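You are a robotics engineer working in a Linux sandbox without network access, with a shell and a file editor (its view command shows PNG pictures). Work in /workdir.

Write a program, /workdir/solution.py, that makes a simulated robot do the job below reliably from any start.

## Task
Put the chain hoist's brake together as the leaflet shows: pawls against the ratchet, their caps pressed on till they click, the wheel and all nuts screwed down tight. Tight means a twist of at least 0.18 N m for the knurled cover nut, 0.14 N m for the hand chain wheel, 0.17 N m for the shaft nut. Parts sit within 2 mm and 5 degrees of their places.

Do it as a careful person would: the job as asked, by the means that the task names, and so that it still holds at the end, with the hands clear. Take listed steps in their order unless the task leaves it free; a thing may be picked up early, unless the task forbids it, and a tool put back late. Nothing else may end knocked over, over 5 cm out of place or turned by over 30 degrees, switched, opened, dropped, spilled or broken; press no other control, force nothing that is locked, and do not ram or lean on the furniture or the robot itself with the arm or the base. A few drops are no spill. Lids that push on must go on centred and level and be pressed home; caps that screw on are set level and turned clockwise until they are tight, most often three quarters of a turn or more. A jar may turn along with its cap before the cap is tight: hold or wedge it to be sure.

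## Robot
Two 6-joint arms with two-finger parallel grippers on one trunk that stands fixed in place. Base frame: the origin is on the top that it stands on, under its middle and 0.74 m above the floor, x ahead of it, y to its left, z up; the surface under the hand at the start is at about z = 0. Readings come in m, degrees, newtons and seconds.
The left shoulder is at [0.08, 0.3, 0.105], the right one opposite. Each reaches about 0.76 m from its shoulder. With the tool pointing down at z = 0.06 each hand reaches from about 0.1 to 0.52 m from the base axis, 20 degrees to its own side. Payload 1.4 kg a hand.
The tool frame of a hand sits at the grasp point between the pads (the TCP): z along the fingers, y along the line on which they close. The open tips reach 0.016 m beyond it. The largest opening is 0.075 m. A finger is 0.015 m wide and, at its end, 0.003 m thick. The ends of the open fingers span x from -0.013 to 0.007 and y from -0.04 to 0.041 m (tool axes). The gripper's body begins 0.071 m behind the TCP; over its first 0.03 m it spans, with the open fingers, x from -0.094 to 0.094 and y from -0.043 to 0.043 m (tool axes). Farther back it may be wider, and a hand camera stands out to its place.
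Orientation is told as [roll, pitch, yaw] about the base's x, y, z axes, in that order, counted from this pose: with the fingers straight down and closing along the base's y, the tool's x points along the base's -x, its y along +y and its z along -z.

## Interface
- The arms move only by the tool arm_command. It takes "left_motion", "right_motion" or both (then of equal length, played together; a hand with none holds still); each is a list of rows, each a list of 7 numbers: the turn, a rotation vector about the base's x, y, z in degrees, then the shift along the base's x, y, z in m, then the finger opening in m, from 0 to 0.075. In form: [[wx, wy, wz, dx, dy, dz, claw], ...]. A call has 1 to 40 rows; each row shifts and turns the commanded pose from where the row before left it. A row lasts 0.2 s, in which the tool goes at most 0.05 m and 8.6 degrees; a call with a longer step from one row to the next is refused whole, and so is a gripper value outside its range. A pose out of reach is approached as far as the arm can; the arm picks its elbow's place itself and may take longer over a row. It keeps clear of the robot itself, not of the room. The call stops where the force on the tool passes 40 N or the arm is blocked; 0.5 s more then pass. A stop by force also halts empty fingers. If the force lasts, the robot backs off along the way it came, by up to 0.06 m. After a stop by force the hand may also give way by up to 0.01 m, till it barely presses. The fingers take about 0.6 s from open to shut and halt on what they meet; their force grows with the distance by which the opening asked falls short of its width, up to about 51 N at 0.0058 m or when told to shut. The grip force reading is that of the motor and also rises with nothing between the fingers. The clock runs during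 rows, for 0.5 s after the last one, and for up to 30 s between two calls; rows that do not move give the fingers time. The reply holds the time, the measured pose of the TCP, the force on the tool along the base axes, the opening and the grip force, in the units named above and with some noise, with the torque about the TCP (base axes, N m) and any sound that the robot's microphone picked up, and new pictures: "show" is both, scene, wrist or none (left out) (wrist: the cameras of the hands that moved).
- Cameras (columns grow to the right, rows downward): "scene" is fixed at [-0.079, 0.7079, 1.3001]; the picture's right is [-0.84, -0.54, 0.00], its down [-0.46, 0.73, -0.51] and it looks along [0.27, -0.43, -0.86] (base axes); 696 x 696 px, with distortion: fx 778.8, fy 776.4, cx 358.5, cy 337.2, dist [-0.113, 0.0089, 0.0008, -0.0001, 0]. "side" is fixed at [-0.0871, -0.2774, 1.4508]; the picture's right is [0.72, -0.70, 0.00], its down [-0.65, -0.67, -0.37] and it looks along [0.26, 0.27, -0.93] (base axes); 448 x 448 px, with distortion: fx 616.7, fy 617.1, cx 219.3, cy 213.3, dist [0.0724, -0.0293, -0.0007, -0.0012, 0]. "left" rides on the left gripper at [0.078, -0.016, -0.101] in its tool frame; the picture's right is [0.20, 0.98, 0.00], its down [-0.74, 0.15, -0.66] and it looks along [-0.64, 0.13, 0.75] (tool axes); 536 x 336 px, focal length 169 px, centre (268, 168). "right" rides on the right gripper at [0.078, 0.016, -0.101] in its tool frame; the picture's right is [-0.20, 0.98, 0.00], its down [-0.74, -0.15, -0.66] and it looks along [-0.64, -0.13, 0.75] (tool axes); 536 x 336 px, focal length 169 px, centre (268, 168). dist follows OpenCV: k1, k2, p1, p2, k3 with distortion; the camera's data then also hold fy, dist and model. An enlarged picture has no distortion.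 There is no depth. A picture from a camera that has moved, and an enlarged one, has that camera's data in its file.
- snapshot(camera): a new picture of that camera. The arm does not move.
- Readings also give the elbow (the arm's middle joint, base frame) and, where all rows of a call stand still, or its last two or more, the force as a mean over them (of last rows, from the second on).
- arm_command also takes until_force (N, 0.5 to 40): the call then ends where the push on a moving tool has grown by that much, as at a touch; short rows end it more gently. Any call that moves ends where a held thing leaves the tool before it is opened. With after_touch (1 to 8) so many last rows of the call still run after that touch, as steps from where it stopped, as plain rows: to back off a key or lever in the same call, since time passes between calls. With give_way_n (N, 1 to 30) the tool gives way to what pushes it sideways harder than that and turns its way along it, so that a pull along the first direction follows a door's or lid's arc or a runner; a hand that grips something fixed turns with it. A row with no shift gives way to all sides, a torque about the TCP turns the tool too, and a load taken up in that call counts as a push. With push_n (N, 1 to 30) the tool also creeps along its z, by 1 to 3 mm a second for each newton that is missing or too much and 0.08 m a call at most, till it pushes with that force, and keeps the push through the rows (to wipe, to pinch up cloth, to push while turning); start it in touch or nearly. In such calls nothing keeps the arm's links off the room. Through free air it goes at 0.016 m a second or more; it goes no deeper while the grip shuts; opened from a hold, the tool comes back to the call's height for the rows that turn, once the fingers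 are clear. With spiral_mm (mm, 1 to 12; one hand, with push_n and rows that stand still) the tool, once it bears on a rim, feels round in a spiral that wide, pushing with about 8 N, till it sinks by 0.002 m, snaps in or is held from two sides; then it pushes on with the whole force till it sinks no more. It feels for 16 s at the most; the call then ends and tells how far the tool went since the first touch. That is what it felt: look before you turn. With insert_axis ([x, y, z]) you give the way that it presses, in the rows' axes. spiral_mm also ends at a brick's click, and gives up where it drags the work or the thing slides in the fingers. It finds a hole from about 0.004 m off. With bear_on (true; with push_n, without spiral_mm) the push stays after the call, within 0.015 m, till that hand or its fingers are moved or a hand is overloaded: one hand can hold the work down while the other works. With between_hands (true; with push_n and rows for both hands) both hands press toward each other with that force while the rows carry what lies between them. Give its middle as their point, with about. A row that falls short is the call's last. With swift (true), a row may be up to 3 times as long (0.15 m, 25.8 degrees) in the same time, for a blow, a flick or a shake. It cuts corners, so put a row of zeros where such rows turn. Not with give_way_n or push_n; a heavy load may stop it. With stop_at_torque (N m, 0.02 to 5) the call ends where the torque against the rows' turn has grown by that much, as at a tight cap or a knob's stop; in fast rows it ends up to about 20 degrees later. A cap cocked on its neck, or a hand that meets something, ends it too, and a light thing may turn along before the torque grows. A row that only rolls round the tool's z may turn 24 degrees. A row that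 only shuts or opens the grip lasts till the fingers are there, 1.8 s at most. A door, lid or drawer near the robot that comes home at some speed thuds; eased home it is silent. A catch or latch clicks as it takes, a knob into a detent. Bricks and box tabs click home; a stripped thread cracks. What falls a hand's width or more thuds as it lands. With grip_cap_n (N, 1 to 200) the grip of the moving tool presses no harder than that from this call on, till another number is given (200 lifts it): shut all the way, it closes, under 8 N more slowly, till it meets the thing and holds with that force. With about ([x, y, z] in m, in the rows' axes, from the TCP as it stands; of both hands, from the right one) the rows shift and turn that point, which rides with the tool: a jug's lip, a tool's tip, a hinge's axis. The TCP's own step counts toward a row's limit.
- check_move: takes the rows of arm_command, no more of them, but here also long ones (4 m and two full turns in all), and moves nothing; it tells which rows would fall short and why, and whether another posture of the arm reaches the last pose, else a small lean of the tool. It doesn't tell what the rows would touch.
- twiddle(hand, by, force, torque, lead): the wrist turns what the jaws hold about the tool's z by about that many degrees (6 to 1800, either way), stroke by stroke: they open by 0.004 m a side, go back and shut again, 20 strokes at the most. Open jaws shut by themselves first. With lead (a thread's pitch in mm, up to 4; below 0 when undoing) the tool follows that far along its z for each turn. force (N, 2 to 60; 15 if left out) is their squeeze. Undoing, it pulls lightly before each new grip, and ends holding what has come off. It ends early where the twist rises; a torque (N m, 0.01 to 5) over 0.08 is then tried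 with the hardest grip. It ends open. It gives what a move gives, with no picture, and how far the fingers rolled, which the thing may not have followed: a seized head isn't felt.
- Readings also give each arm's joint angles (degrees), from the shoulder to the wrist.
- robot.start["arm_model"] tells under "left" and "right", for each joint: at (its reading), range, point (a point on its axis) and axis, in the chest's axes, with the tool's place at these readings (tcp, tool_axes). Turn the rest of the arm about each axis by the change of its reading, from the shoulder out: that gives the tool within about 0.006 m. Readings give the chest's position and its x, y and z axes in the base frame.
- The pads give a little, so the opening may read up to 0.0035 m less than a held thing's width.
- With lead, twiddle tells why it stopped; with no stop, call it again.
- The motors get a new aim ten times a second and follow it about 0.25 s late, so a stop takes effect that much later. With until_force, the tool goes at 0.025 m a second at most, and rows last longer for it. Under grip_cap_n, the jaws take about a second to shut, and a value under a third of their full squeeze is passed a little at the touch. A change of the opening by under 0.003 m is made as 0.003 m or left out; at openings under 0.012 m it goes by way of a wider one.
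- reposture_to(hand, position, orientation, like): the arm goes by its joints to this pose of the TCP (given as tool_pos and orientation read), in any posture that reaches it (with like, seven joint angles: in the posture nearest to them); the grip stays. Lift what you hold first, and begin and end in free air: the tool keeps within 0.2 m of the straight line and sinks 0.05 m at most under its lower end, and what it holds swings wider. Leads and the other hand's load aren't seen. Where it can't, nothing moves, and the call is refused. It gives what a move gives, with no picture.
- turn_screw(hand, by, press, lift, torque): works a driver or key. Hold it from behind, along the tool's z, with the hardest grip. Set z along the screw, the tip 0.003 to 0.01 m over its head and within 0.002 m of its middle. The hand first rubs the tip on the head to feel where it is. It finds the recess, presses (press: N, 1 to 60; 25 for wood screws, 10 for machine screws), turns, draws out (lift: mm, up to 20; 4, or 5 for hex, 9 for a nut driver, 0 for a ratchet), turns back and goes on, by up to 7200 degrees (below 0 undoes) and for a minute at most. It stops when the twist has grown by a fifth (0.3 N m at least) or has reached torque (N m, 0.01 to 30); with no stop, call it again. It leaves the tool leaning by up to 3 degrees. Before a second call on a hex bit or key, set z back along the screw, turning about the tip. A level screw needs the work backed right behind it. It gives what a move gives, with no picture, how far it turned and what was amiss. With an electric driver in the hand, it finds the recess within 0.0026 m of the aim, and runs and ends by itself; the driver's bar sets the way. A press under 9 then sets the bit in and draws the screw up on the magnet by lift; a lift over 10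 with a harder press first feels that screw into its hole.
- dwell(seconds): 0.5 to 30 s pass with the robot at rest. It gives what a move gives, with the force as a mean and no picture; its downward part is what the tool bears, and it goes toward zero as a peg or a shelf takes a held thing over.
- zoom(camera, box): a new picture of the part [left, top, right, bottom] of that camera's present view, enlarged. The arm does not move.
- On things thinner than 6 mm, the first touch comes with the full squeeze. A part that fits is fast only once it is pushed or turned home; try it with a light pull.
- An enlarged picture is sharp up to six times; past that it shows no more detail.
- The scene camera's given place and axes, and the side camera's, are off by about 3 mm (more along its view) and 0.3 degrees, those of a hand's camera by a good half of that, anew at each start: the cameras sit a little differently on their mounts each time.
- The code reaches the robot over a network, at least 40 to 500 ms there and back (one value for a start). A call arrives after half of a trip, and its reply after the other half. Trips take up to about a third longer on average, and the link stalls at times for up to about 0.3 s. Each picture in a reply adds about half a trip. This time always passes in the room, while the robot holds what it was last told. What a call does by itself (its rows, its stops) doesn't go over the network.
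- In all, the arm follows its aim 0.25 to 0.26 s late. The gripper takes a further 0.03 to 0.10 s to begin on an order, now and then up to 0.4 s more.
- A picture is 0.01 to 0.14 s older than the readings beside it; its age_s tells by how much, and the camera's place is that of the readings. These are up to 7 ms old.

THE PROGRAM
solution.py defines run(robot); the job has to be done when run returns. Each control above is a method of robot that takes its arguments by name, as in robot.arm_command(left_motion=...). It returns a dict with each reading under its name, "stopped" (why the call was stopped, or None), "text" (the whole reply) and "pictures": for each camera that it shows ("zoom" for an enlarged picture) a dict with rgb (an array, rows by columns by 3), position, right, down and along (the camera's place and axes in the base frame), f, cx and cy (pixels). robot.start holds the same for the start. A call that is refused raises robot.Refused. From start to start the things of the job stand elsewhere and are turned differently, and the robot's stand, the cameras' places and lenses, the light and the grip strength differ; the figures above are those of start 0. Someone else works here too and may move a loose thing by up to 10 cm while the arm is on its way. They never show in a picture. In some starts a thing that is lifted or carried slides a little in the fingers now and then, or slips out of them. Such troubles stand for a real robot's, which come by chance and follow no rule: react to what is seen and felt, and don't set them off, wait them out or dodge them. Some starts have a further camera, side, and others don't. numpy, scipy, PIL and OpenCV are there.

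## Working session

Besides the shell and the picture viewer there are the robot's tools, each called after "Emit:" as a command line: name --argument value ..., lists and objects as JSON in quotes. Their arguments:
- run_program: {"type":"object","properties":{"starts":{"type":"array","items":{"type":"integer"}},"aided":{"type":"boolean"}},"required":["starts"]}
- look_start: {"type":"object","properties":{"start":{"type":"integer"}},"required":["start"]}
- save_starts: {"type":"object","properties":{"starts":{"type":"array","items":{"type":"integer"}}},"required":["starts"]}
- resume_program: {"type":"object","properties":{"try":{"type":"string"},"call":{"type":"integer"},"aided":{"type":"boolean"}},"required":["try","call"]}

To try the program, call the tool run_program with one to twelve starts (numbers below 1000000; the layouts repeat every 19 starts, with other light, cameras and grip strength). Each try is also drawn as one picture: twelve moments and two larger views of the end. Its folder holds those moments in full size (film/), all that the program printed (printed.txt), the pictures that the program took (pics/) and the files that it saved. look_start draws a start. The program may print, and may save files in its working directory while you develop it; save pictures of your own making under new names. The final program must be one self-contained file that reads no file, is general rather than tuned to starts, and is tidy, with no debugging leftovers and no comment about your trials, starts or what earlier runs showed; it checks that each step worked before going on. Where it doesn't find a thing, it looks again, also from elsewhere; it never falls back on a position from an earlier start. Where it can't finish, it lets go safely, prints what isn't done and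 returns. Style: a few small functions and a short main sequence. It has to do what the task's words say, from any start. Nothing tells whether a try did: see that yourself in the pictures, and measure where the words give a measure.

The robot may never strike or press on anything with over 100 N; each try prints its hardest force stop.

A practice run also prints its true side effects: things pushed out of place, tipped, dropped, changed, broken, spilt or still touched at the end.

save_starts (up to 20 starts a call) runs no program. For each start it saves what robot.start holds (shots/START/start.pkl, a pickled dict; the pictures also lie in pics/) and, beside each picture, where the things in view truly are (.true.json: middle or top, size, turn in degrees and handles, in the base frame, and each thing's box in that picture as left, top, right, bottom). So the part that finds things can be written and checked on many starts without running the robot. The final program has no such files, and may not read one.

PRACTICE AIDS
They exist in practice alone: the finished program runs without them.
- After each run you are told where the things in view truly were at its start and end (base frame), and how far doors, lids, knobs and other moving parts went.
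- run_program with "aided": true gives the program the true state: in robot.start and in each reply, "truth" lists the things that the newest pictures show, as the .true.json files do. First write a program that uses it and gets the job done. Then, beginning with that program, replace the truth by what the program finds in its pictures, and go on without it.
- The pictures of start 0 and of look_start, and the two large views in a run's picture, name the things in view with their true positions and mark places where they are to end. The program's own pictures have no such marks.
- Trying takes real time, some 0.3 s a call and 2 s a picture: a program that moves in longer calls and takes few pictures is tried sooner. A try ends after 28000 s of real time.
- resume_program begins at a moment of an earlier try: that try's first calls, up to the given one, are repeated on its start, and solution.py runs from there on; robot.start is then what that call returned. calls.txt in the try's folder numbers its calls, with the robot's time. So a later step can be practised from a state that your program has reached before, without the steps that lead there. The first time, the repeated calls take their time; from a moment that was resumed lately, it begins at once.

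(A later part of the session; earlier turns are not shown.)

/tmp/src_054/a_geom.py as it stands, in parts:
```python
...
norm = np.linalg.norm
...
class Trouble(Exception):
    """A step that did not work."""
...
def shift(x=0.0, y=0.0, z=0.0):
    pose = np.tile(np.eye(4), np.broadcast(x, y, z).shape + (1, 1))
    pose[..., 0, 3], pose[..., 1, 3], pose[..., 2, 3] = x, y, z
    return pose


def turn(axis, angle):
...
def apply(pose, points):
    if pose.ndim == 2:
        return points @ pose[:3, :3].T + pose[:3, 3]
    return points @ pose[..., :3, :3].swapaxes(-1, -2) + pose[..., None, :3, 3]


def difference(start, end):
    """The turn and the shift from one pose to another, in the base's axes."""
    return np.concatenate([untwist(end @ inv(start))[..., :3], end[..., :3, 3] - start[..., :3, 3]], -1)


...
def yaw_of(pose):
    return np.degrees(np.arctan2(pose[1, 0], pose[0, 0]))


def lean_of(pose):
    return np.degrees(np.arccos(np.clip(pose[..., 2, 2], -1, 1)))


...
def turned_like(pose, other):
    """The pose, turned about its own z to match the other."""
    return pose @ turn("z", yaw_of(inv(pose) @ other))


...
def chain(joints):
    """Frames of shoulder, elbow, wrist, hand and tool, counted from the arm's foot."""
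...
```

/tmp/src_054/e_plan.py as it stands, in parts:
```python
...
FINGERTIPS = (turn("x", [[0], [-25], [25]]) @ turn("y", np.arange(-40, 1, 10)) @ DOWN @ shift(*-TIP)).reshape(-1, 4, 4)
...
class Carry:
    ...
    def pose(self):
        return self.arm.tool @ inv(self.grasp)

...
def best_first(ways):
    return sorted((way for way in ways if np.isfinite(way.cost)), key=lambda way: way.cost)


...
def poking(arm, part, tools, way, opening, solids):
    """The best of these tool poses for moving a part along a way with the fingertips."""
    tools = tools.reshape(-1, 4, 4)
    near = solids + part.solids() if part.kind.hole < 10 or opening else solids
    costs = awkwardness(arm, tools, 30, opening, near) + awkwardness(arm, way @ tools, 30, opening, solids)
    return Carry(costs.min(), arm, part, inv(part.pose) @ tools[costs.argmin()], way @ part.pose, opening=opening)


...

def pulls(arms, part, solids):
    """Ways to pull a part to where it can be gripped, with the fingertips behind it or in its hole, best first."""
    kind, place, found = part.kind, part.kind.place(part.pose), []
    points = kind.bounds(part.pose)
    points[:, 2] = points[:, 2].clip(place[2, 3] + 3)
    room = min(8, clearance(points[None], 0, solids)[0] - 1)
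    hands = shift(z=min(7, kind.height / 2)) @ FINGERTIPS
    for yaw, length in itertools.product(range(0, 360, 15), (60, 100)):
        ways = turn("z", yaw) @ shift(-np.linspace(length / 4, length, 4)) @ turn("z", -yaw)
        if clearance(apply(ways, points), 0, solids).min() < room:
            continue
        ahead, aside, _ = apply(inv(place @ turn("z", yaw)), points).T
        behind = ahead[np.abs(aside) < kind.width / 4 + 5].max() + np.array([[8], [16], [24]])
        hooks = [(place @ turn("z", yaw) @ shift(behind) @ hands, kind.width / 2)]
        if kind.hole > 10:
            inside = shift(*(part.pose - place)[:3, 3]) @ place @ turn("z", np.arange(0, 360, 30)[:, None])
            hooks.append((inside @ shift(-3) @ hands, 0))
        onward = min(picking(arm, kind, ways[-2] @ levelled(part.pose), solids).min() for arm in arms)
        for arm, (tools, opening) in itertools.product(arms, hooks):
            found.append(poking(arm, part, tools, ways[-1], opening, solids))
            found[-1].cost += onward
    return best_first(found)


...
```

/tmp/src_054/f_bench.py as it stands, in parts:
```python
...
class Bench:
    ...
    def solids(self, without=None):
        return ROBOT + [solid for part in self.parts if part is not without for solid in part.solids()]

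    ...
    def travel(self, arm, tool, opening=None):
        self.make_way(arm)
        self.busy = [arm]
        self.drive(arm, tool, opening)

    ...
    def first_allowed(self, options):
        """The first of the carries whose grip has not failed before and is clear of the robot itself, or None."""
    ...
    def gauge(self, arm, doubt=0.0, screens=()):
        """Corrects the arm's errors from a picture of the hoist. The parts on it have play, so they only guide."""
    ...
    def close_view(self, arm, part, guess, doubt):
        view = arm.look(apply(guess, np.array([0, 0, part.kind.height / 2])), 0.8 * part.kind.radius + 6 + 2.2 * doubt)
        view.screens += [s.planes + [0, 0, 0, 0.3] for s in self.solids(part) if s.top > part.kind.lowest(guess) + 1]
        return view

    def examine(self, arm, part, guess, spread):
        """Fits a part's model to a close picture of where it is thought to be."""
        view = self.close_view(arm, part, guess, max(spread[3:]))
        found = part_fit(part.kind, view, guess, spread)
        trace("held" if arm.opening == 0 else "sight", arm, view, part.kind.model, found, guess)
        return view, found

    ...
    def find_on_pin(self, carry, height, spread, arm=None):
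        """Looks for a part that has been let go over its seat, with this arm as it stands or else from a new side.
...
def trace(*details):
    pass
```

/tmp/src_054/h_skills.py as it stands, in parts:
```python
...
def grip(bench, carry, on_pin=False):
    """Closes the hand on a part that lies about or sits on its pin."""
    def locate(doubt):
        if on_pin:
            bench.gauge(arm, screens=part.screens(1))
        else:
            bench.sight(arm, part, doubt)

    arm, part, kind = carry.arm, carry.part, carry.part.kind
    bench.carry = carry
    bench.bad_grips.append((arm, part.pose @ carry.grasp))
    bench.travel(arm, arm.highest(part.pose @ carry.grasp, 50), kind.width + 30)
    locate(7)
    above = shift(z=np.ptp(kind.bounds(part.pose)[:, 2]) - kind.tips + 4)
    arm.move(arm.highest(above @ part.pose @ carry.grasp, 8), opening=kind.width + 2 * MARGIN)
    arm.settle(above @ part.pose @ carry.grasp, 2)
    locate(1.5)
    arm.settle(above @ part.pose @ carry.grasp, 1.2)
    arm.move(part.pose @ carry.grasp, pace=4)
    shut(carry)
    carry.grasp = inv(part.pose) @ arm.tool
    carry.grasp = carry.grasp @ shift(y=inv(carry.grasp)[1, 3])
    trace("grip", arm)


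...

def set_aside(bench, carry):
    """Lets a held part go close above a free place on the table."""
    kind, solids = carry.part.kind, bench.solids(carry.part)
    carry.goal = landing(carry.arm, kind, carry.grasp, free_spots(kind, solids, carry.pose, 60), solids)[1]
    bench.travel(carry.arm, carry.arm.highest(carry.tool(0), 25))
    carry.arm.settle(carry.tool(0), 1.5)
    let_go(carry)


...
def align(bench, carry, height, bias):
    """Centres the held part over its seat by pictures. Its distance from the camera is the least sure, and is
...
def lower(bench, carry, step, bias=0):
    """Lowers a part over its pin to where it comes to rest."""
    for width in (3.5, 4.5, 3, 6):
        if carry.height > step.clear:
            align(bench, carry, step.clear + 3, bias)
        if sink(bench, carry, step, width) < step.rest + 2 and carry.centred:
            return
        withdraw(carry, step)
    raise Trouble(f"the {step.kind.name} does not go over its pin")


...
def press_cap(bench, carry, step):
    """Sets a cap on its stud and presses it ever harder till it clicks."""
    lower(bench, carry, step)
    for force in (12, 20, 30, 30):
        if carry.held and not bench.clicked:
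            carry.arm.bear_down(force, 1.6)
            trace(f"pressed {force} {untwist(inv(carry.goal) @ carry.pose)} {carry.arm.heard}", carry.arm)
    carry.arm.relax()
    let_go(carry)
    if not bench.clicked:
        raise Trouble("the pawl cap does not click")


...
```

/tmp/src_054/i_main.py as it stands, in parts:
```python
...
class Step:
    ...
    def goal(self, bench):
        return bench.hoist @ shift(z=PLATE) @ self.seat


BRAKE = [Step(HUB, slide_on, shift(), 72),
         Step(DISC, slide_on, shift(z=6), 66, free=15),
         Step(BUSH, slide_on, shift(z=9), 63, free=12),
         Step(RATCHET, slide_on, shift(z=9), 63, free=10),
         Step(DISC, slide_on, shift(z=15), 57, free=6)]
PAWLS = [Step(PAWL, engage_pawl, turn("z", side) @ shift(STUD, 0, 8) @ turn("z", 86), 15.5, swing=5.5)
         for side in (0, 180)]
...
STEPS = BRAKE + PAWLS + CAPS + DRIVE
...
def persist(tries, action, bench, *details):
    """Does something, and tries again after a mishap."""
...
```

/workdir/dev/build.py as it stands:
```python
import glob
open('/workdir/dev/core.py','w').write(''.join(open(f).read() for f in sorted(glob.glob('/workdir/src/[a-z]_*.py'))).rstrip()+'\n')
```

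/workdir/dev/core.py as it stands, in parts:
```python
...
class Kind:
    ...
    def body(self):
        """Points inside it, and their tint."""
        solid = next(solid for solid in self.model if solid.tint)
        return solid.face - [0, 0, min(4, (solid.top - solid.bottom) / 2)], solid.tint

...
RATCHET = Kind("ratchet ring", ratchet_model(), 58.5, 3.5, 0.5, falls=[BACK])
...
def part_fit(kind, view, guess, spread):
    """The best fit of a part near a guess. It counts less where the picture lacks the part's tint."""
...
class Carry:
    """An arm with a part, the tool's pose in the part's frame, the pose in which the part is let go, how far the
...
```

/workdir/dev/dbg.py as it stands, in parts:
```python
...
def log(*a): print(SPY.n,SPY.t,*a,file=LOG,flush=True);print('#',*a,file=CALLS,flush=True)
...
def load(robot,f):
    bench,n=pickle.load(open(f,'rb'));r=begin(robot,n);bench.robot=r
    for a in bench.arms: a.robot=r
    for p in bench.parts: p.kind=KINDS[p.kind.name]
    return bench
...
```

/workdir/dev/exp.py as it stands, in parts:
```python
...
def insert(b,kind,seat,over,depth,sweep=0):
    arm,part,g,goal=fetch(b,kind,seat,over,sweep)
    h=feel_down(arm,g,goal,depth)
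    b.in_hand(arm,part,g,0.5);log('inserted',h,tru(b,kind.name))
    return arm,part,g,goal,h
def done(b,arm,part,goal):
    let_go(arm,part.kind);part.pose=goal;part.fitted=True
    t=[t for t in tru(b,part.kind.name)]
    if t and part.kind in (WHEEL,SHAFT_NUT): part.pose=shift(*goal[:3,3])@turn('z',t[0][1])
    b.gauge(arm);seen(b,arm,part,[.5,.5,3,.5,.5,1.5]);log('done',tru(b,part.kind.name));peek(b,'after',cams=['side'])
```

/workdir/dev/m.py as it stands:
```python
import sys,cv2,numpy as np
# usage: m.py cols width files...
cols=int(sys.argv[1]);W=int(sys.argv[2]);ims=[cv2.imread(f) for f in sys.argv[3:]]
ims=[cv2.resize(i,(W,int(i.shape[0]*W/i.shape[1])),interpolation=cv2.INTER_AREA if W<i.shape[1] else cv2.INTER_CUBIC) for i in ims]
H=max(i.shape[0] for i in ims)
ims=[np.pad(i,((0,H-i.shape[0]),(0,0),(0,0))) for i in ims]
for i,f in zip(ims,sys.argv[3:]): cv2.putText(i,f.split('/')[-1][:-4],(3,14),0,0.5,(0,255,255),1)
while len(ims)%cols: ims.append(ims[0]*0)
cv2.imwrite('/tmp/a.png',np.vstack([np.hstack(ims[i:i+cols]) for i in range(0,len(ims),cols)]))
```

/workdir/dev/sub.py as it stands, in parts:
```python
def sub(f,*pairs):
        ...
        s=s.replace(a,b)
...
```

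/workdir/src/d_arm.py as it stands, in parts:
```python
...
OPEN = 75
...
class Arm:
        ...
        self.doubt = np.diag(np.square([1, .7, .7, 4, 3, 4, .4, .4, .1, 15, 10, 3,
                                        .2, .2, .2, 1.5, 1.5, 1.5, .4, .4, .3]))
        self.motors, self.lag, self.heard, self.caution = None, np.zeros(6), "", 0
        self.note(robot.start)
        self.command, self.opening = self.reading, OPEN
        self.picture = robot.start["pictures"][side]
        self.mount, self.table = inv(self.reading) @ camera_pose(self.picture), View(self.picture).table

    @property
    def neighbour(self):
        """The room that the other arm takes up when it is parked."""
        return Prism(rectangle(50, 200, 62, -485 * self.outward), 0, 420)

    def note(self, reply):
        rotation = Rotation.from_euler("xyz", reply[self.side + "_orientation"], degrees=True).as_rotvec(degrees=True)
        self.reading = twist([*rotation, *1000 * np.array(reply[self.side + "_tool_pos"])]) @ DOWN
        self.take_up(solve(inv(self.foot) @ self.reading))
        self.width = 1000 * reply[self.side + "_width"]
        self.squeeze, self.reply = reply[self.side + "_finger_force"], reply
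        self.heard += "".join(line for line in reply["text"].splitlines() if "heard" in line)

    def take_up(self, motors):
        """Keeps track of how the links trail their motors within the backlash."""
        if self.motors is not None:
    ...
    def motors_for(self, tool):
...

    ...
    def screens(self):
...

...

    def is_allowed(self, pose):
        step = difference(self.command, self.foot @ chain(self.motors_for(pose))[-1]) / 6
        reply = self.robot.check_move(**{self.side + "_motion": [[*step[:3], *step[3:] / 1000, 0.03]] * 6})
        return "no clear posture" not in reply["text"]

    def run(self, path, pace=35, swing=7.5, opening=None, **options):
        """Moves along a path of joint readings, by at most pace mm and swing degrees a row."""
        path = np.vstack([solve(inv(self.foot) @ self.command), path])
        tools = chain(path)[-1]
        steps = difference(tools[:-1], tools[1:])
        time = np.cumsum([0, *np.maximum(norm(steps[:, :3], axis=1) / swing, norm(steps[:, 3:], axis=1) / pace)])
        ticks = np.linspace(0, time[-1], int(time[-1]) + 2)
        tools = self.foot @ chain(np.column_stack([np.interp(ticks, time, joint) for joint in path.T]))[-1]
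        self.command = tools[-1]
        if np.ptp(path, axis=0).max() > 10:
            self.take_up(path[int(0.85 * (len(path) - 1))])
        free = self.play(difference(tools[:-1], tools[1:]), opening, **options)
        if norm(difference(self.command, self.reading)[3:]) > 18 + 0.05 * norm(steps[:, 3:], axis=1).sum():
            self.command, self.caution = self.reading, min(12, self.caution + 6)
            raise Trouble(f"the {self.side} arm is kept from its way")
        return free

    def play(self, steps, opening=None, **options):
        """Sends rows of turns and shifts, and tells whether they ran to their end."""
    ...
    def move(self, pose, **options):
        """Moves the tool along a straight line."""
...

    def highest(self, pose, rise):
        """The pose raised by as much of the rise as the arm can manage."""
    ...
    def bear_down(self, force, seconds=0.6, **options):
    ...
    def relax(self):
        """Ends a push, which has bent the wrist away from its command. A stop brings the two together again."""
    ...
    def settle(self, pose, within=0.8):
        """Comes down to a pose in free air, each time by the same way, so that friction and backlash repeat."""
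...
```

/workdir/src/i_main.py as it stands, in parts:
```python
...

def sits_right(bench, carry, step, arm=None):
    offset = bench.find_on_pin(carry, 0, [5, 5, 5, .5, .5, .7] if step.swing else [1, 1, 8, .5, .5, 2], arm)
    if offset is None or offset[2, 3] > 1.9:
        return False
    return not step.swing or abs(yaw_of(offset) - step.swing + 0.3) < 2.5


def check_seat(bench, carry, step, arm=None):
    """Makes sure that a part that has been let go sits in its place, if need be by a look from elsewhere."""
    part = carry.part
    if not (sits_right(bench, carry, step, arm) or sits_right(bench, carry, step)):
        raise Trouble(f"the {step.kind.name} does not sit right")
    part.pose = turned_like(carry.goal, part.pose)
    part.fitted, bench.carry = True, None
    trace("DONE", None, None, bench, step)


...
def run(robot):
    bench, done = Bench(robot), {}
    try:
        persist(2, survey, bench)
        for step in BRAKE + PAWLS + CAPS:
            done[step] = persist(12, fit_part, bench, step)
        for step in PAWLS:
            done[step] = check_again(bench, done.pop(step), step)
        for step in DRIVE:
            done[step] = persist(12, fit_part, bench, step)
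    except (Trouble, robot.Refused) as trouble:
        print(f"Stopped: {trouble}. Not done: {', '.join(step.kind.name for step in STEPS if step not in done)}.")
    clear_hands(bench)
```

```bash
cd /workdir; cat > /tmp/edit1.py <<'EOF'
import sys; sys.path.insert(0,'/workdir/dev')
from sub import sub
sub('f_bench.py',
'''        """Fits a part's model to a close picture of where it is thought to be."""
        view = self.close_view(arm, part, guess, max(spread[3:]))
        found = part_fit(part.kind, view, guess, spread)
''',
'''        """Fits a part's model to a close picture of where it is thought to be, or farther off if that is much better."""
        view = self.close_view(arm, part, guess, max(spread[3:]))
        near, far = (part_fit(part.kind, view, guess, np.maximum(spread, least)) for least in (0, [5, 5, 8, 4, 4, 4]))
        found = far if far.score > near.score + 0.12 else near
''')
sub('d_arm.py',
'''    def is_allowed(self, pose):
        step = difference(self.command, self.foot @ chain(self.motors_for(pose))[-1]) / 6
        reply = self.robot.check_move(**{self.side + "_motion": [[*step[:3], *step[3:] / 1000, 0.03]] * 6})
        return "no clear posture" not in reply["text"]
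''',
'''    def objection(self, step):
        """What the robot has to say of a move that it does not make."""
        rows = [[*step[:3] / 6, *step[3:] / 6000, max(self.opening, 30) / 1000]] * 6
        return self.robot.check_move(**{self.side + "_motion": rows})["text"]

    def is_allowed(self, pose):
        step = difference(self.command, self.foot @ chain(self.motors_for(pose))[-1])
        return "no clear posture" not in self.objection(step)

    def back_off(self):
        """Rises from where the hand is about to meet the robot itself, by the steepest way that is free."""
        for slant, angle in itertools.product((0.5, 1.3), np.radians(np.arange(0, 360, 45))):
            step = 30 * np.array([0, 0, 0, slant * np.cos(angle), slant * np.sin(angle), 1])
            if "short" not in self.objection(step):
                self.play([step / 4] * 4)
                self.command = self.reading
                return
''',
'''            self.command, self.caution = self.reading, min(12, self.caution + 6)
''',
'''            self.command, self.caution = self.reading, min(12, self.caution + 6)
            if "would meet" in self.reply["text"]:
                self.back_off()
''')
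sub('e_plan.py',
'''def pulls(arms, part, solids):''',
'''def tamps(arms, part, pose, solids):
    """Ways to press with the fingertips on the high side of a part that is cocked in a pose, best first."""
    points = apply(pose, part.kind.body[0]) + [0, 0, 9]
    tools = shift(*points[points[:, 2].argmax()]) @ turn("z", np.arange(0, 360, 20)[:, None]) @ FINGERTIPS
    return best_first(poking(arm, part, tools, shift(z=-4), 4, solids) for arm in arms)


def pulls(arms, part, solids):''')
sub('h_skills.py',
'''    bench.carry = carry
    bench.travel(arm, arm.highest(part.pose @ carry.grasp, 50), OPEN)
''',
'''    bench.carry = carry
    bench.bad_grips.append((arm, part.pose @ carry.grasp))
    bench.travel(arm, arm.highest(part.pose @ carry.grasp, 50), OPEN)
''',
'''def set_aside(bench, carry):''',
'''def tamp(bench, part, pose):
    """Presses a part that is cocked on its pin down by its high side."""
    if poke := bench.first_allowed(tamps(bench.arms, part, pose, bench.solids(part))):
        arm, tool = poke.arm, part.pose @ poke.grasp
        trace(f"TAMP {arm.side} {poke.cost:.1f} {tool[:3, 3]}")
        bench.travel(arm, arm.highest(tool, 30), poke.opening)
        bench.gauge(arm, screens=part.screens(1))
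        arm.settle(tool, 1.5)
        arm.bear_down(6, 1.6)
        arm.relax()
        arm.move(arm.highest(arm.tool, 30), pace=15)


def set_aside(bench, carry):''',
'''            align(bench, carry, step.clear + 3, bias)
''',
'''            align(bench, carry, step.clear + 3, bias)
        elif carry.off_centre > 1.5 and step.free < step.clear:
            align(bench, carry, step.free, bias)
''')
sub('e_plan.py',
'''    @property
    def centred(self):
        return norm(self.pose[:2, 3] - self.goal[:2, 3]) < 8
''',
'''    @property
    def off_centre(self):
        return norm(self.pose[:2, 3] - self.goal[:2, 3])

    @property
    def centred(self):
        return self.off_centre < 8
''')
sub('i_main.py',
'''def sits_right(bench, carry, step, arm=None):
    offset = bench.find_on_pin(carry, 0, [5, 5, 5, .5, .5, .7] if step.swing else [1, 1, 8, .5, .5, 2], arm)
    if offset is None or offset[2, 3] > 1.9:
        return False
    return not step.swing or abs(yaw_of(offset) - step.swing + 0.3) < 2.5


def check_seat(bench, carry, step, arm=None):
    """Makes sure that a part that has been let go sits in its place, if need be by a look from elsewhere."""
    part = carry.part
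    if not (sits_right(bench, carry, step, arm) or sits_right(bench, carry, step)):
        raise Trouble(f"the {step.kind.name} does not sit right")
    part.pose = turned_like(carry.goal, part.pose)
    part.fitted, bench.carry = True, None
    trace("DONE", None, None, bench, step)
''',
'''def sits_right(offset, step):
    if step.swing:
        return offset[2, 3] < 1.9 and abs(yaw_of(offset) - step.swing + 0.3) < 2.5
    return offset[2, 3] < 1.3 and lean_of(offset) < 2


def check_seat(bench, carry, step, arm=None):
    """Makes sure that a part that has been let go sits in its place, if need be by looks from elsewhere."""
    part, spread = carry.part, [5, 5, 5, .5, .5, .7] if step.swing else [1, 1, 8, .5, .5, 2]
    for looker in (arm, None, None):
        offset = bench.find_on_pin(carry, 0, spread, looker)
        if offset is None or norm(offset[:2, 3]) > 2.5:
            continue
        if sits_right(offset, step):
            part.pose = turned_like(carry.goal, part.pose)
            part.fitted, bench.carry = True, None
            trace("DONE", None, None, bench, step)
            return
        if step.skill is slide_on and lean_of(offset) > 1.2:
            tamp(bench, part, carry.goal @ offset)
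    raise Trouble(f"the {step.kind.name} does not sit right")
''',
'''        for step in PAWLS:
            done[step]''',
'''        for step in BRAKE[-1:] + PAWLS:
            done[step]''')
EOF
python3 /tmp/edit1.py && python3 dev/build.py && cat src/a_geom.py | sed -n 1,129p
```

```text
"""Assembles the brake of a chain hoist. Lengths are in mm, angles in degrees, poses are 4x4 matrices.

Every part is known by a small solid model whose edges are fitted to the pictures. The fixed hoist serves as
the gauge against which each arm's readings are corrected.
"""
import itertools
from dataclasses import dataclass, field, replace
from functools import cached_property

import cv2
import numpy as np
from scipy.spatial import ConvexHull
from scipy.spatial.transform import Rotation

inv = np.linalg.inv
norm = np.linalg.norm
random = np.random.default_rng(0)


class Trouble(Exception):
    """A step that did not work."""


class Lost(Trouble):
    """A search that has been through all that can be seen."""


# ---------------------------------------------------------------- poses

def shift(x=0.0, y=0.0, z=0.0):
    pose = np.tile(np.eye(4), np.broadcast(x, y, z).shape + (1, 1))
    pose[..., 0, 3], pose[..., 1, 3], pose[..., 2, 3] = x, y, z
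    return pose


def turn(axis, angle):
    i, j = {"x": (1, 2), "y": (2, 0), "z": (0, 1)}[axis]
    pose = np.tile(np.eye(4), np.shape(angle) + (1, 1))
    pose[..., i, i] = pose[..., j, j] = np.cos(np.radians(angle))
    pose[..., j, i] = np.sin(np.radians(angle))
    pose[..., i, j] = -pose[..., j, i]
    return pose


def twist(step):
    """The pose for a rotation vector followed by a shift."""
    step = np.asarray(step, float)
    pose = shift(*step.T[3:])
    pose[..., :3, :3] = Rotation.from_rotvec(step[..., :3], degrees=True).as_matrix()
    return pose


def untwist(pose):
    return np.concatenate([Rotation.from_matrix(pose[..., :3, :3]).as_rotvec(degrees=True), pose[..., :3, 3]], -1)


def apply(pose, points):
    if pose.ndim == 2:
        return points @ pose[:3, :3].T + pose[:3, 3]
    return points @ pose[..., :3, :3].swapaxes(-1, -2) + pose[..., None, :3, 3]


def difference(start, end):
    """The turn and the shift from one pose to another, in the base's axes."""
    return np.concatenate([untwist(end @ inv(start))[..., :3], end[..., :3, 3] - start[..., :3, 3]], -1)


def moved(pose, step):
    return shift(*(pose[:3, 3] + step[3:])) @ twist([*step[:3], 0, 0, 0]) @ shift(*-pose[:3, 3]) @ pose


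def yaw_of(pose):
    return np.degrees(np.arctan2(pose[1, 0], pose[0, 0]))


def lean_of(pose):
    return np.degrees(np.arccos(np.clip(pose[..., 2, 2], -1, 1)))


def levelled(pose):
    return shift(*pose[:3, 3]) @ turn("z", yaw_of(pose))


def turned_like(pose, other):
    """The pose, turned about its own z to match the other."""
    return pose @ turn("z", yaw_of(inv(pose) @ other))


# ---------------------------------------------------------------- kinematics

DOWN = np.diag([-1.0, 1, -1, 1])
LOWEST = np.array([-140, -88, 24, -88, -88, -118])
HIGHEST = np.array([140, 118, 175, 88, 88, 118])
UPPER_ARM, FOREARM, WRIST, HAND = 264, (245, 60), 74, (-44, 0, -166.3)


def chain(joints):
    """Frames of shoulder, elbow, wrist, hand and tool, counted from the arm's foot."""
    swing, lift, bend, pitch, lean, roll = np.moveaxis(joints, -1, 0)
    shoulder = shift(z=105) @ turn("z", swing) @ shift(20) @ turn("y", lift)
    elbow = shoulder @ shift(z=UPPER_ARM) @ turn("y", bend - 90)
    wrist = elbow @ shift(FOREARM[0], 0, FOREARM[1]) @ turn("y", pitch - 90)
    hand = wrist @ shift(z=-WRIST) @ turn("x", lean) @ turn("z", roll)
    return shoulder, elbow, wrist, hand, hand @ shift(*HAND) @ DOWN


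def solve(tool):
    """Joint angles for tool poses counted from the arm's foot. For a pose that is too far, the arm is straight."""
    hand = tool @ DOWN @ shift(*-np.array(HAND))
    x, y, z = np.moveaxis(hand[..., :3, 3], -1, 0)
    swing = np.arctan2(y, x)
    rest = turn("z", -np.degrees(swing)) @ hand
    tip = np.arctan2(rest[..., 0, 2], rest[..., 2, 2])
    lean = -np.arcsin(rest[..., 1, 2].clip(-1, 1))
    roll = np.arctan2(rest[..., 1, 0], rest[..., 1, 1])
    out, up = np.hypot(x, y) - 20 + WRIST * np.sin(tip), z - 105 + WRIST * np.cos(tip)
    fore = np.hypot(*FOREARM)
    cosine = (out ** 2 + up ** 2 - UPPER_ARM ** 2 - fore ** 2) / (2 * UPPER_ARM * fore)
    knee = np.arccos(cosine.clip(-1, 1))
    lift = np.arctan2(out, up) - np.arctan2(fore * np.sin(knee), UPPER_ARM + fore * np.cos(knee))
    bend = knee + np.arctan2(FOREARM[1], FOREARM[0])
    return np.degrees(np.stack([swing, lift, bend, np.pi + tip - lift - bend, lean, roll], -1))


def leeway(joints):
    """How far the joints are from their limits."""
    return np.minimum(joints - LOWEST, HIGHEST - joints).min(-1)
```

```bash
cd /workdir; cat > /tmp/edit2.py <<'EOF'
import sys; sys.path.insert(0,'/workdir/dev')
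from sub import sub
sub('d_arm.py',
'''    def objection(self, step):
        """What the robot has to say of a move that it does not make."""
        rows = [[*step[:3] / 6, *step[3:] / 6000, max(self.opening, 30) / 1000]] * 6
''','''    def objection(self, step, opening):
        """What the robot has to say of a move, without making it."""
        rows = [[*step[:3] / 6, *step[3:] / 6000, opening / 1000]] * 6
''',
'not in self.objection(step)\n\n','not in self.objection(step, 30)\n\n',
'not in self.objection(step):','not in self.objection(step, self.opening):')
sub('i_main.py','return offset[2, 3] < 1.3 and lean_of(offset) < 2','return offset[2, 3] < (1.3 if step.skill is slide_on else 1.9) and lean_of(offset) < 2')
EOF
python3 /tmp/edit2.py && python3 dev/build.py
cat > solution.py <<'EOF'
import sys; sys.path.insert(0,'/workdir/dev')
import dbg, core, pickle
from dbg import *
def run(robot):
    b=dbg.load(robot,'/workdir/runs/050_start391/ck_3.pkl')
    b.robot.n=253
    for a in b.arms: a.note(robot.start);a.command=a.reading;a.opening=a.width
    b.busy=list(b.arms)
    step=core.STEPS[3];part=[p for p in b.parts if p.kind is RATCHET][0];part.fitted=False
    carry=Carry(0,b.arms[0],part,shift(),part.pose.copy()); carry.goal[:3,3]=step.goal(b)[:3,3]
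    b.carry=carry;b.step=step
    try: core.check_seat(b,carry,step)
    except Trouble as t: dbg.log('TR',t);return
    core.persist(12,core.fit_part,b,core.STEPS[4])
EOF
grep -n "" runs/050_start391/calls.txt | sed -n 249,257p
```

```text
249:249 318.8 s zoom
250:250 325.3 s arm_command
251:251 332.4 s arm_command
252:252 332.4 s zoom
253:253 332.8 s zoom
254:254 333.3 s zoom
255:255 333.5 s zoom
256:256 334.4 s arm_command
257:257 335.6 s arm_command
```

Emit:
resume_program --try "050_start391" --call 253

```text
start 391: the program ran to its end; ended at 455 s after 47 calls; force stops 0; side effects: none; picture: runs/056_start391/film.png
truly, at the start (base frame, m): brake hub middle [0.291, 0.444, 0.03], turned -81.0 degrees; friction disc middle [0.379, 0.46, 0.023], turned -81.0 degrees; friction disc middle [0.392, 0.375, 0.023], turned -81.0 degrees; bronze bush middle [0.303, 0.365, 0.024], turned -81.0 degrees; ratchet ring middle [0.405, 0.287, 0.024], turned -81.0 degrees; check washer middle [0.314, 0.291, 0.023], turned -81.0 degrees; pawl middle [0.255, -0.084, 0.004], turned -80.0 degrees; pawl middle [0.19, -0.052, 0.004], turned -59.0 degrees; wheel guard middle [0.489, -0.182, 0.009], turned 109.0 degrees; pawl cap middle [0.175, -0.177, 0.006], turned 72.0 degrees; knurled cover nut middle [0.398, -0.256, 0.007], turned -152.0 degrees; pawl cap middle [0.172, -0.239, 0.006], turned 173.0 degrees; knurled cover nut middle [0.314, -0.391, 0.007], turned 109.0 degrees; hand chain wheel middle [0.351, -0.145, 0.02], turned -96.0 degrees; shaft nut middle [0.105, 0.063, 0.006], turned 126.0 degrees; brake parts rest middle [0.348, 0.367, 0.011], turned -81.0 degrees
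truly, at the end (base frame, m): brake hub middle [0.36, 0.05, 0.094], turned -148.0 degrees; friction disc middle [0.36, 0.049, 0.093], turned 173.0 degrees; friction disc middle [0.392, 0.375, 0.023], turned -81.0 degrees; bronze bush middle [0.36, 0.049, 0.097], turned -180.0 degrees; ratchet ring middle [0.36, 0.048, 0.099], turned -102.0 degrees; check washer middle [0.314, 0.291, 0.023], turned -81.0 degrees; pawl middle [0.255, -0.084, 0.004], turned -80.0 degrees; pawl middle [0.19, -0.052, 0.004], turned -59.0 degrees; wheel guard middle [0.489, -0.182, 0.009], turned 109.0 degrees; pawl cap middle [0.175, -0.177, 0.006], turned 72.0 degrees; knurled cover nut middle [0.398, -0.256, 0.007], turned -152.0 degrees; pawl cap middle [0.172, -0.239, 0.006], turned 173.0 degrees; knurled cover nut middle [0.314, -0.391, 0.007], turned 109.0 degrees; hand chain wheel middle [0.351, -0.145, 0.02], turned -96.0 degrees; shaft nut middle [0.105, 0.063, 0.006], turned 126.0 degrees; brake parts rest middle [0.348, 0.367, 0.011], turned -81.0 degrees
```

```bash
cd /workdir; cat runs/056_start391/dev.txt | cut -c1-170; grep -v '^#' runs/056_start391/moves.txt | cut -c1-230 | head -30
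```

```text
256 347.9 gauge left 0.65 [ 0.03  0.    0.26 -0.17  0.85 -0.75] [360.65  51.8  119.25]
256 347.9 exact left 0.65 [ 0.   -0.    0.    0.    0.01  0.  ] [360.65  51.8  119.25]
257 347.9 sight left 0.69 [  2.53   2.77 -25.6    1.41  -1.68   3.54] [361.24  48.79  97.54]
257 347.9 SEAT 0.69 [  2.53   2.77 -25.6    1.41  -1.68   3.54]
259 357.9 TAMP right 2.6 [357.16  72.11 126.07]
261 365.2 gauge right 0.66 [ 0.04  0.05 -0.32 -1.36 -0.55 -1.06] [359.46  50.39 118.94]
261 365.2 exact right 0.68 [ 0.01 -0.01  0.01  0.01  0.01  0.04] [359.48  50.4  118.98]
271 387.9 gauge left 0.63 [-0.05 -0.02  0.06  1.19  1.06  0.52] [362.01  52.01 120.52]
271 387.9 exact left 0.64 [ 0.01  0.    0.02 -0.01  0.05 -0.  ] [362.    52.05 120.52]
272 387.9 sight left 0.69 [ 1.39  3.   -0.12  0.31  0.73  2.36] [361.59  51.11  96.36]
272 387.9 SEAT 0.69 [  2.04   2.64 -25.67   0.59   0.52   2.36]
274 395.0 TAMP right 1.6 [345.66  69.81 124.73]
276 402.3 gauge right 0.65 [-0.03  0.05 -0.14 -0.36  0.82  0.27] [360.46  51.76 120.27]
276 402.3 exact right 0.66 [ 0.03 -0.02  0.01  0.01  0.01  0.05] [360.47  51.78 120.32]
286 425.8 gauge left 0.66 [-0.19 -0.2   0.02 -0.64 -1.72  0.54] [360.18  49.23 120.54]
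286 425.8 exact left 0.66 [ 0.   -0.    0.   -0.    0.01  0.02] [360.18  49.24 120.56]
287 425.8 sight left 0.67 [ 1.69  2.85 -1.11  1.53 -1.02  2.57] [360.87  49.1   96.57]
287 425.8 SEAT 0.67 [  2.3    2.43 -26.74   0.94  -1.58   2.57]
289 435.0 TAMP right 2.5 [357.21  72.36 124.95]
291 442.2 gauge right 0.64 [ 0.02 -0.05 -0.17  0.05 -0.03 -0.54] [360.87  50.91 119.46]
291 442.2 exact right 0.65 [-0.01 -0.    0.    0.    0.01  0.04] [360.87  50.92 119.5 ]
300 454.5 TR the ratchet ring does not sit right
254 340.0 r 30 [35.7, 18.7, -121.1, -287.8, -711.0, -12.7] 75.0 {} -> [73.6, -642.1, 155.9] F [0.0, -0.3, 0.7] M [0.04, -0.06, -0.03] w 74.9 0.1 
255 347.9 l 23 [11.5, -39.3, -81.1, 269.0, -582.5, 6.1] 75.0 {} -> [365.2, 47.9, 157.6] F [0.4, -0.1, 2.1] M [-0.02, 0.05, 0.01] w 74.6 0.1 
258 357.9 l 28 [18.8, 22.9, 91.4, -271.2, 585.8, -9.6] 75.0 {} -> [88.4, 636.3, 145.1] F [-0.8, 2.2, 0.5] M [-0.05, 0.03, -0.03] w 74.6 0.0 
260 365.2 r 31 [-38.9, -17.0, 125.9, 279.9, 724.1, 15.6] 4.0 {} -> [351.3, 78.3, 167.0] F [-1.5, -2.3, 0.0] M [-0.04, 0.06, 0.04] w 3.8 0.0 
262 366.6 r 2 [0.4, 0.1, 0.1, 3.2, 1.5, -15.4] 4.0 {} -> [355.7, 80.2, 152.4] F [-0.8, 1.5, 2.0] M [-0.01, 0.06, -0.02] w 3.8 0.1 
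263 367.8 r 3 [-0.2, -0.1, -0.4, -2.4, 2.1, -11.3] 4.0 {} -> [352.3, 82.0, 140.6] F [-2.2, -3.9, -1.0] M [0.01, 0.02, 0.08] w 3.8 0.0 
264 368.8 r 2 [0.4, 0.4, 0.6, 2.9, -2.9, 12.5] 4.0 {} -> [356.2, 79.1, 150.7] F [-0.1, -0.1, -1.7] M [0.09, -0.07, -0.03] w 3.8 0.1 
265 370.2 r 4 [-0.3, -0.2, -0.6, -3.7, 3.2, -13.3] 4.0 {} -> [350.8, 81.5, 140.0] F [0.8, 1.8, 1.4] M [-0.06, 0.04, 0.05] w 3.8 0.0 
266 372.4 r 8 [0.0, 0.0, 0.0, 0.0, 0.0, 0.0] 4.0 {'push_n': 6, 'insert_axis': [0, 0, -1]} -> [354.7, 88.3, 129.0] F [-0.3, 1.7, 4.1] M [-0.01, -0.01, 0.03] w 3.8 0.1 
267 373.4 r 6 [0.0, 0.0, 0.0, 0.0, 0.0, 6.0] 4.0 {'until_force': 0.5} -> [356.1, 89.8, 131.2] F [-1.2, -0.1, 0.8] M [0.02, 0.0, -0.02] w 3.8 0.0 stopped in row 2 (right hand): the force on the tool changed by as much as was asked;
268 374.7 r 3 [-0.0, 0.1, -0.1, 1.1, -1.4, 30.0] 4.0 {} -> [355.4, 86.7, 157.2] F [-0.4, 1.0, -2.9] M [0.05, -0.02, -0.02] w 3.8 0.1 
269 382.2 r 31 [9.1, 18.5, -130.3, -283.6, -735.2, -11.5] 75.0 {} -> [72.6, -649.1, 150.0] F [-1.0, 0.9, 0.3] M [-0.03, -0.01, 0.06] w 74.9 0.0 
270 387.9 l 23 [1.6, -27.9, -162.6, 271.4, -584.3, 7.5] 75.0 {} -> [357.1, 52.9, 153.3] F [-0.9, 1.5, -0.4] M [0.05, 0.04, 0.06] w 74.6 0.0 
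273 395.0 l 25 [-6.3, 33.8, 162.0, -262.6, 581.6, -5.1] 75.0 {} -> [96.2, 633.6, 145.9] F [-1.3, -4.2, -2.8] M [0.04, -0.04, -0.03] w 74.6 0.0 
275 402.3 r 31 [-30.8, -34.8, 141.0, 269.2, 727.9, 19.9] 4.0 {} -> [342.2, 76.8, 168.1] F [0.8, -1.4, 2.4] M [-0.06, 0.05, -0.03] w 3.6 0.0 
277 403.8 r 2 [0.5, -0.3, 1.3, 1.2, 1.4, -16.5] 4.0 {} -> [342.6, 80.0, 150.8] F [1.2, 3.4, 2.2] M [-0.07, 0.01, 0.01] w 3.6 0.0 
278 405.1 r 3 [-0.2, 0.1, -0.5, -2.3, 1.8, -11.6] 4.0 {} -> [340.4, 83.0, 140.5] F [0.5, 0.4, 2.1] M [-0.01, 0.03, 0.05] w 3.6 0.0 
279 406.1 r 2 [0.2, -0.2, 0.2, 3.4, -4.4, 12.8] 4.0 {} -> [343.4, 79.3, 150.0] F [-1.6, -0.8, -3.3] M [0.06, -0.03, -0.05] w 3.6 0.0 
280 407.5 r 4 [-0.4, 0.2, -0.7, -3.6, 2.8, -13.7] 4.0 {} -> [339.4, 80.4, 139.8] F [0.3, 0.2, 1.8] M [-0.05, 0.08, 0.05] w 3.6 0.1 
281 409.7 r 8 [0.0, 0.0, 0.0, 0.0, 0.0, 0.0] 4.0 {'push_n': 6, 'insert_axis': [0, 0, -1]} -> [342.0, 86.8, 128.7] F [-0.4, 0.6, 3.4] M [-0.02, -0.06, 0.0] w 3.6 0.6 
282 410.8 r 6 [0.0, 0.0, 0.0, 0.0, 0.0, 6.0] 4.0 {'until_force': 0.5} -> [343.1, 89.1, 131.3] F [-0.4, -0.8, -0.3] M [0.08, -0.05, 0.02] w 3.6 0.0 stopped in row 3 (right hand): the force on the tool changed by as much as was aske
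283 412.1 r 3 [0.0, 0.0, -0.1, 1.4, -1.1, 30.4] 4.0 {} -> [344.1, 85.6, 157.4] F [-0.1, -2.2, -3.9] M [0.06, -0.04, 0.02] w 3.6 0.0 
284 418.9 r 29 [-0.2, 30.1, -149.7, -272.6, -734.3, -11.6] 75.0 {} -> [69.1, -647.1, 145.0] F [0.1, 4.7, -1.9] M [0.01, 0.03, -0.03] w 74.9 0.1 
285 425.8 l 28 [20.5, -24.0, -84.1, 267.1, -581.7, 8.2] 75.0 {} -> [360.2, 51.7, 157.2] F [1.1, -0.5, 1.0] M [0.01, 0.03, -0.06] w 74.6 0.1 
288 435.0 l 26 [14.0, 20.7, 85.9, -265.3, 582.2, -8.9] 75.0 {} -> [96.8, 633.8, 147.1] F [-0.6, -5.6, -1.9] M [0.04, 0.03, 0.03] w 74.6 0.1 
290 442.2 r 30 [-21.0, -37.7, 128.8, 283.0, 729.3, 24.5] 4.0 {} -> [355.2, 76.1, 176.5] F [-0.6, -2.2, 0.2] M [-0.05, 0.07, 0.11] w 4.6 0.1 
292 443.8 r 3 [0.1, -0.2, -0.4, -1.1, 4.6, -26.2] 4.0 {} -> [352.4, 83.8, 148.3] F [0.6, -0.7, 1.1] M [-0.07, 0.05, 0.02] w 4.6 0.0 
293 445.0 r 3 [-0.2, -0.1, -0.4, -2.4, 2.1, -11.3] 4.0 {} -> [350.0, 86.5, 137.4] F [0.4, -0.2, 2.1] M [-0.04, 0.04, 0.04] w 4.6 0.0 
294 446.1 r 2 [0.3, 0.2, 0.8, 4.2, -5.4, 13.8] 4.0 {} -> [355.1, 82.2, 147.8] F [2.4, 5.8, 1.6] M [0.02, 0.0, -0.05] w 4.6 0.0 
295 447.5 r 4 [-0.3, -0.2, -0.6, -3.7, 3.2, -13.3] 4.0 {} -> [350.1, 84.3, 136.5] F [-1.2, -2.8, 0.1] M [-0.03, 0.03, -0.01] w 4.6 0.0 
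```

```bash
cd /workdir; cat > /tmp/edit3.py <<'EOF'
import sys; sys.path.insert(0,'/workdir/dev')
from sub import sub
sub('h_skills.py','def tamp(bench, part, pose):','def tamp(bench, part, pose, force):','arm.bear_down(6, 1.6)','arm.bear_down(force, 1.6)')
sub('i_main.py','''    for looker in (arm, None, None):
''','''    for looker, force in ((arm, 15), (None, 25), (None, 30)):
''','tamp(bench, part, carry.goal @ offset)','tamp(bench, part, carry.goal @ offset, force)')
EOF
python3 /tmp/edit3.py && python3 dev/build.py
```

```text
(no output)
```

Emit:
resume_program --try "050_start391" --call 253

```text
start 391: the program ran to its end; ended at 375 s after 16 calls; force stops 0; side effects: hb ratchet is still touched; picture: runs/057_start391/film.png
truly, at the start (base frame, m): brake hub middle [0.291, 0.444, 0.03], turned -81.0 degrees; friction disc middle [0.379, 0.46, 0.023], turned -81.0 degrees; friction disc middle [0.392, 0.375, 0.023], turned -81.0 degrees; bronze bush middle [0.303, 0.365, 0.024], turned -81.0 degrees; ratchet ring middle [0.405, 0.287, 0.024], turned -81.0 degrees; check washer middle [0.314, 0.291, 0.023], turned -81.0 degrees; pawl middle [0.255, -0.084, 0.004], turned -80.0 degrees; pawl middle [0.19, -0.052, 0.004], turned -59.0 degrees; wheel guard middle [0.489, -0.182, 0.009], turned 109.0 degrees; pawl cap middle [0.175, -0.177, 0.006], turned 72.0 degrees; knurled cover nut middle [0.398, -0.256, 0.007], turned -152.0 degrees; pawl cap middle [0.172, -0.239, 0.006], turned 173.0 degrees; knurled cover nut middle [0.314, -0.391, 0.007], turned 109.0 degrees; hand chain wheel middle [0.351, -0.145, 0.02], turned -96.0 degrees; shaft nut middle [0.105, 0.063, 0.006], turned 126.0 degrees; brake parts rest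 middle [0.348, 0.367, 0.011], turned -81.0 degrees
truly, at the end (base frame, m): brake hub middle [0.36, 0.05, 0.094], turned -149.0 degrees; friction disc middle [0.36, 0.05, 0.092], turned 174.0 degrees; friction disc middle [0.392, 0.375, 0.023], turned -81.0 degrees; bronze bush middle [0.36, 0.05, 0.097], turned 176.0 degrees; ratchet ring middle [0.36, 0.049, 0.098], turned -106.0 degrees; check washer middle [0.314, 0.291, 0.023], turned -81.0 degrees; pawl middle [0.255, -0.084, 0.004], turned -80.0 degrees; pawl middle [0.19, -0.052, 0.004], turned -59.0 degrees; wheel guard middle [0.489, -0.182, 0.009], turned 109.0 degrees; pawl cap middle [0.175, -0.177, 0.006], turned 72.0 degrees; knurled cover nut middle [0.398, -0.256, 0.007], turned -152.0 degrees; pawl cap middle [0.172, -0.239, 0.006], turned 173.0 degrees; knurled cover nut middle [0.314, -0.391, 0.007], turned 109.0 degrees; hand chain wheel middle [0.351, -0.145, 0.02], turned -96.0 degrees; shaft nut middle [0.105, 0.063, 0.006], turned 126.0 degrees; brake parts rest middle [0.348, 0.367, 0.011], turned -81.0 degrees
```

```bash
cd /workdir; cat runs/057_start391/dev.txt | grep -v -E ' (exact|gauge|sight) '| cut -c1-170; grep -v '^#' runs/057_start391/moves.txt | grep -B1 -A1 push_n | cut -c1-230
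```

```text
257 347.8 SEAT 0.68 [  2.78   2.34 -10.73   0.67  -1.29   2.24]
259 356.9 TAMP right 2.0 [351.09  73.18 124.79]
269 374.8 TR the right arm does not get to where it is sent
```

```bash
cd /workdir; grep -v '^#' runs/057_start391/moves.txt | cut -c1-250 | tail -12; ls runs/057_start391/film; python3 dev/m.py 2 700 $(ls runs/057_start391/film/* | tail -2)
```

```text
254 340.0 r 30 [35.7, 18.7, -121.1, -287.9, -711.0, -12.6] 75.0 {} -> [73.8, -642.3, 155.3] F [0.9, -1.1, 0.7] M [0.01, -0.04, -0.06] w 74.9 0.0 
255 347.8 l 23 [11.5, -39.3, -81.1, 269.1, -582.4, 5.9] 75.0 {} -> [364.5, 48.2, 157.7] F [1.4, -2.7, 1.2] M [-0.03, 0.07, 0.01] w 74.6 0.0 
258 356.9 l 24 [-4.1, 25.2, 87.4, -270.8, 585.3, -9.5] 75.0 {} -> [91.7, 638.6, 143.6] F [-0.2, -5.0, -2.8] M [0.01, -0.07, -0.05] w 74.6 0.1 
260 363.8 r 29 [-43.4, -22.0, 124.0, 273.6, 725.5, 14.9] 4.0 {} -> [345.8, 67.4, 181.4] F [-12.9, -4.1, 19.0] M [-0.21, 0.12, -0.08] w 4.3 1.9 
262 365.6 r 4 [3.3, 3.0, 0.9, 4.5, 13.3, -34.0] 4.0 {} -> [351.5, 91.4, 134.1] F [-0.8, 0.2, 1.3] M [-0.09, -0.05, -0.01] w 3.8 0.1 
263 366.9 r 3 [-0.2, -0.2, -0.4, -2.3, 2.0, -11.3] 4.0 {} -> [348.5, 96.8, 124.2] F [0.4, -0.4, 2.2] M [-0.01, 0.0, 0.01] w 3.8 0.1 
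264 368.1 r 3 [-1.9, -1.2, 0.0, 2.7, -12.4, 21.2] 4.0 {} -> [350.3, 90.1, 140.0] F [0.3, 1.4, -2.6] M [0.1, 0.01, 0.06] w 3.8 0.0 
265 369.5 r 4 [-0.3, -0.2, -0.6, -3.7, 3.1, -13.2] 4.0 {} -> [348.3, 93.1, 132.5] F [0.8, 0.6, 1.9] M [0.0, 0.0, 0.03] w 3.6 0.0 
266 370.5 r 2 [-1.5, -0.4, 0.4, 4.2, -11.1, 17.3] 4.0 {} -> [350.8, 83.0, 146.3] F [1.1, 6.4, -0.1] M [-0.01, 0.0, -0.02] w 3.8 0.7 
267 372.1 r 5 [-0.4, -0.3, -0.8, -5.0, 4.3, -15.2] 4.0 {} -> [348.9, 85.9, 138.7] F [0.4, 1.4, 2.8] M [0.06, 0.01, 0.06] w 3.8 0.5 
268 373.2 r 2 [-0.0, 0.8, 0.9, 5.0, -7.3, 14.9] 4.0 {} -> [352.5, 81.7, 147.8] F [0.1, 2.3, -1.6] M [-0.01, -0.02, -0.09] w 3.8 0.9 
269 374.8 r 5 [-0.5, -0.4, -1.1, -6.3, 5.4, -17.1] 4.0 {} -> [345.8, 77.2, 132.7] F [-2.2, -5.4, 0.6] M [0.01, -0.01, 0.11] w 3.6 0.1 
00_332s.png
01_332s.png
02_332s.png
03_357s.png
04_357s.png
05_357s.png
06_357s.png
07_357s.png
08_357s.png
09_375s.png
10_375s.png
11_375s.png
```

View /tmp/a.png

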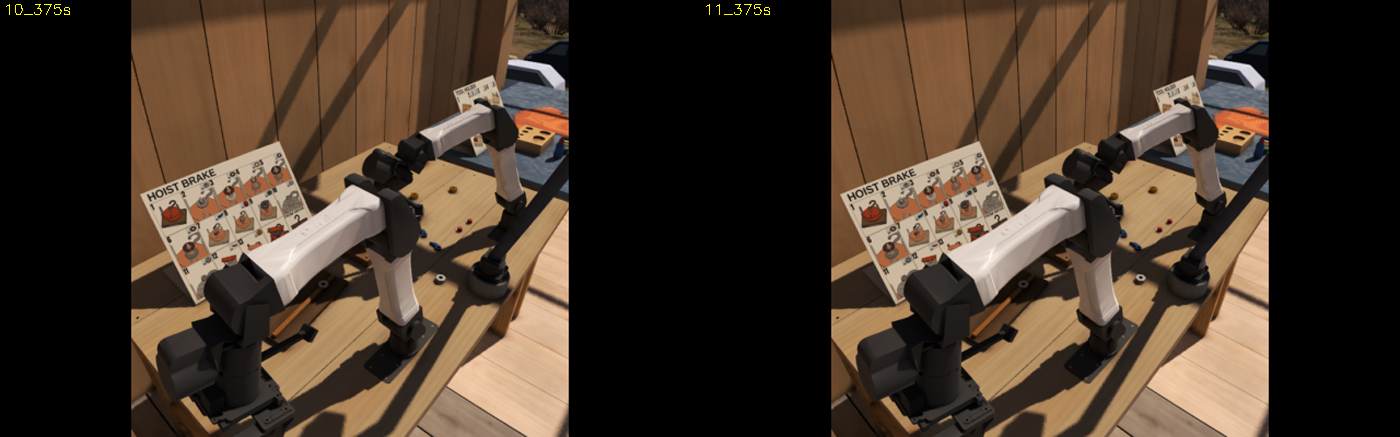

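```bash
cd /workdir; cat > /tmp/edit3.py <<'EOF'
import sys; sys.path.insert(0,'/workdir/dev')
from sub import sub
sub('h_skills.py','''        bench.travel(arm, arm.highest(tool, 30), poke.opening)
        bench.gauge(arm, screens=part.screens(1))
''','''        bench.travel(arm, arm.highest(tool, 90), poke.opening)
        bench.gauge(arm, screens=part.screens(1))
        arm.move(arm.highest(tool, 15), pace=15)
''','arm.move(arm.highest(arm.tool, 30), pace=15)','arm.move(arm.highest(tool, 90), pace=15)')
sub('e_plan.py','''    return best_first(poking(arm, part, tools, shift(z=-4), 4, solids) for arm in arms)''','''    return best_first(poking(arm, part, tools, shift(z=50), 4, solids) for arm in arms)''',
'+ [0, 0, 9]','+ [0, 0, 8]')
EOF
python3 /tmp/edit3.py && python3 dev/build.py
```

```text
(no output)
```

Emit:
resume_program --try "050_start391" --call 253

```text
start 391: the program ran to its end; ended at 459 s after 52 calls; force stops 0; side effects: none; picture: runs/058_start391/film.png
truly, at the start (base frame, m): brake hub middle [0.291, 0.444, 0.03], turned -81.0 degrees; friction disc middle [0.379, 0.46, 0.023], turned -81.0 degrees; friction disc middle [0.392, 0.375, 0.023], turned -81.0 degrees; bronze bush middle [0.303, 0.365, 0.024], turned -81.0 degrees; ratchet ring middle [0.405, 0.287, 0.024], turned -81.0 degrees; check washer middle [0.314, 0.291, 0.023], turned -81.0 degrees; pawl middle [0.255, -0.084, 0.004], turned -80.0 degrees; pawl middle [0.19, -0.052, 0.004], turned -59.0 degrees; wheel guard middle [0.489, -0.182, 0.009], turned 109.0 degrees; pawl cap middle [0.175, -0.177, 0.006], turned 72.0 degrees; knurled cover nut middle [0.398, -0.256, 0.007], turned -152.0 degrees; pawl cap middle [0.172, -0.239, 0.006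], turned 173.0 degrees; knurled cover nut middle [0.314, -0.391, 0.007], turned 109.0 degrees; hand chain wheel middle [0.351, -0.145, 0.02], turned -96.0 degrees; shaft nut middle [0.105, 0.063, 0.006], turned 126.0 degrees; brake parts rest middle [0.348, 0.367, 0.011], turned -81.0 degrees
truly, at the end (base frame, m): brake hub middle [0.36, 0.05, 0.094], turned -149.0 degrees; friction disc middle [0.392, 0.375, 0.023], turned -81.0 degrees; bronze bush middle [0.36, 0.049, 0.097], turned 173.0 degrees; ratchet ring middle [0.36, 0.049, 0.099], turned -109.0 degrees; check washer middle [0.314, 0.291, 0.023], turned -81.0 degrees; pawl middle [0.255, -0.084, 0.004], turned -80.0 degrees; pawl middle [0.19, -0.052, 0.004], turned -59.0 degrees; wheel guard middle [0.489, -0.182, 0.009], turned 109.0 degrees; pawl cap middle [0.175, -0.177, 0.006], turned 72.0 degrees; knurled cover nut middle [0.398, -0.256, 0.007], turned -152.0 degrees; pawl cap middle [0.172, -0.239, 0.006], turned 173.0 degrees; knurled cover nut middle [0.314, -0.391, 0.007], turned 109.0 degrees; hand chain wheel middle [0.351, -0.145, 0.02], turned -96.0 degrees; shaft nut middle [0.105, 0.063, 0.006], turned 126.0 degrees; brake parts rest middle [0.348, 0.367, 0.011], turned -81.0 degrees; hoist brake leaflet middle [0.606, 0.327, 0.133], turned -91.0 degrees
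```

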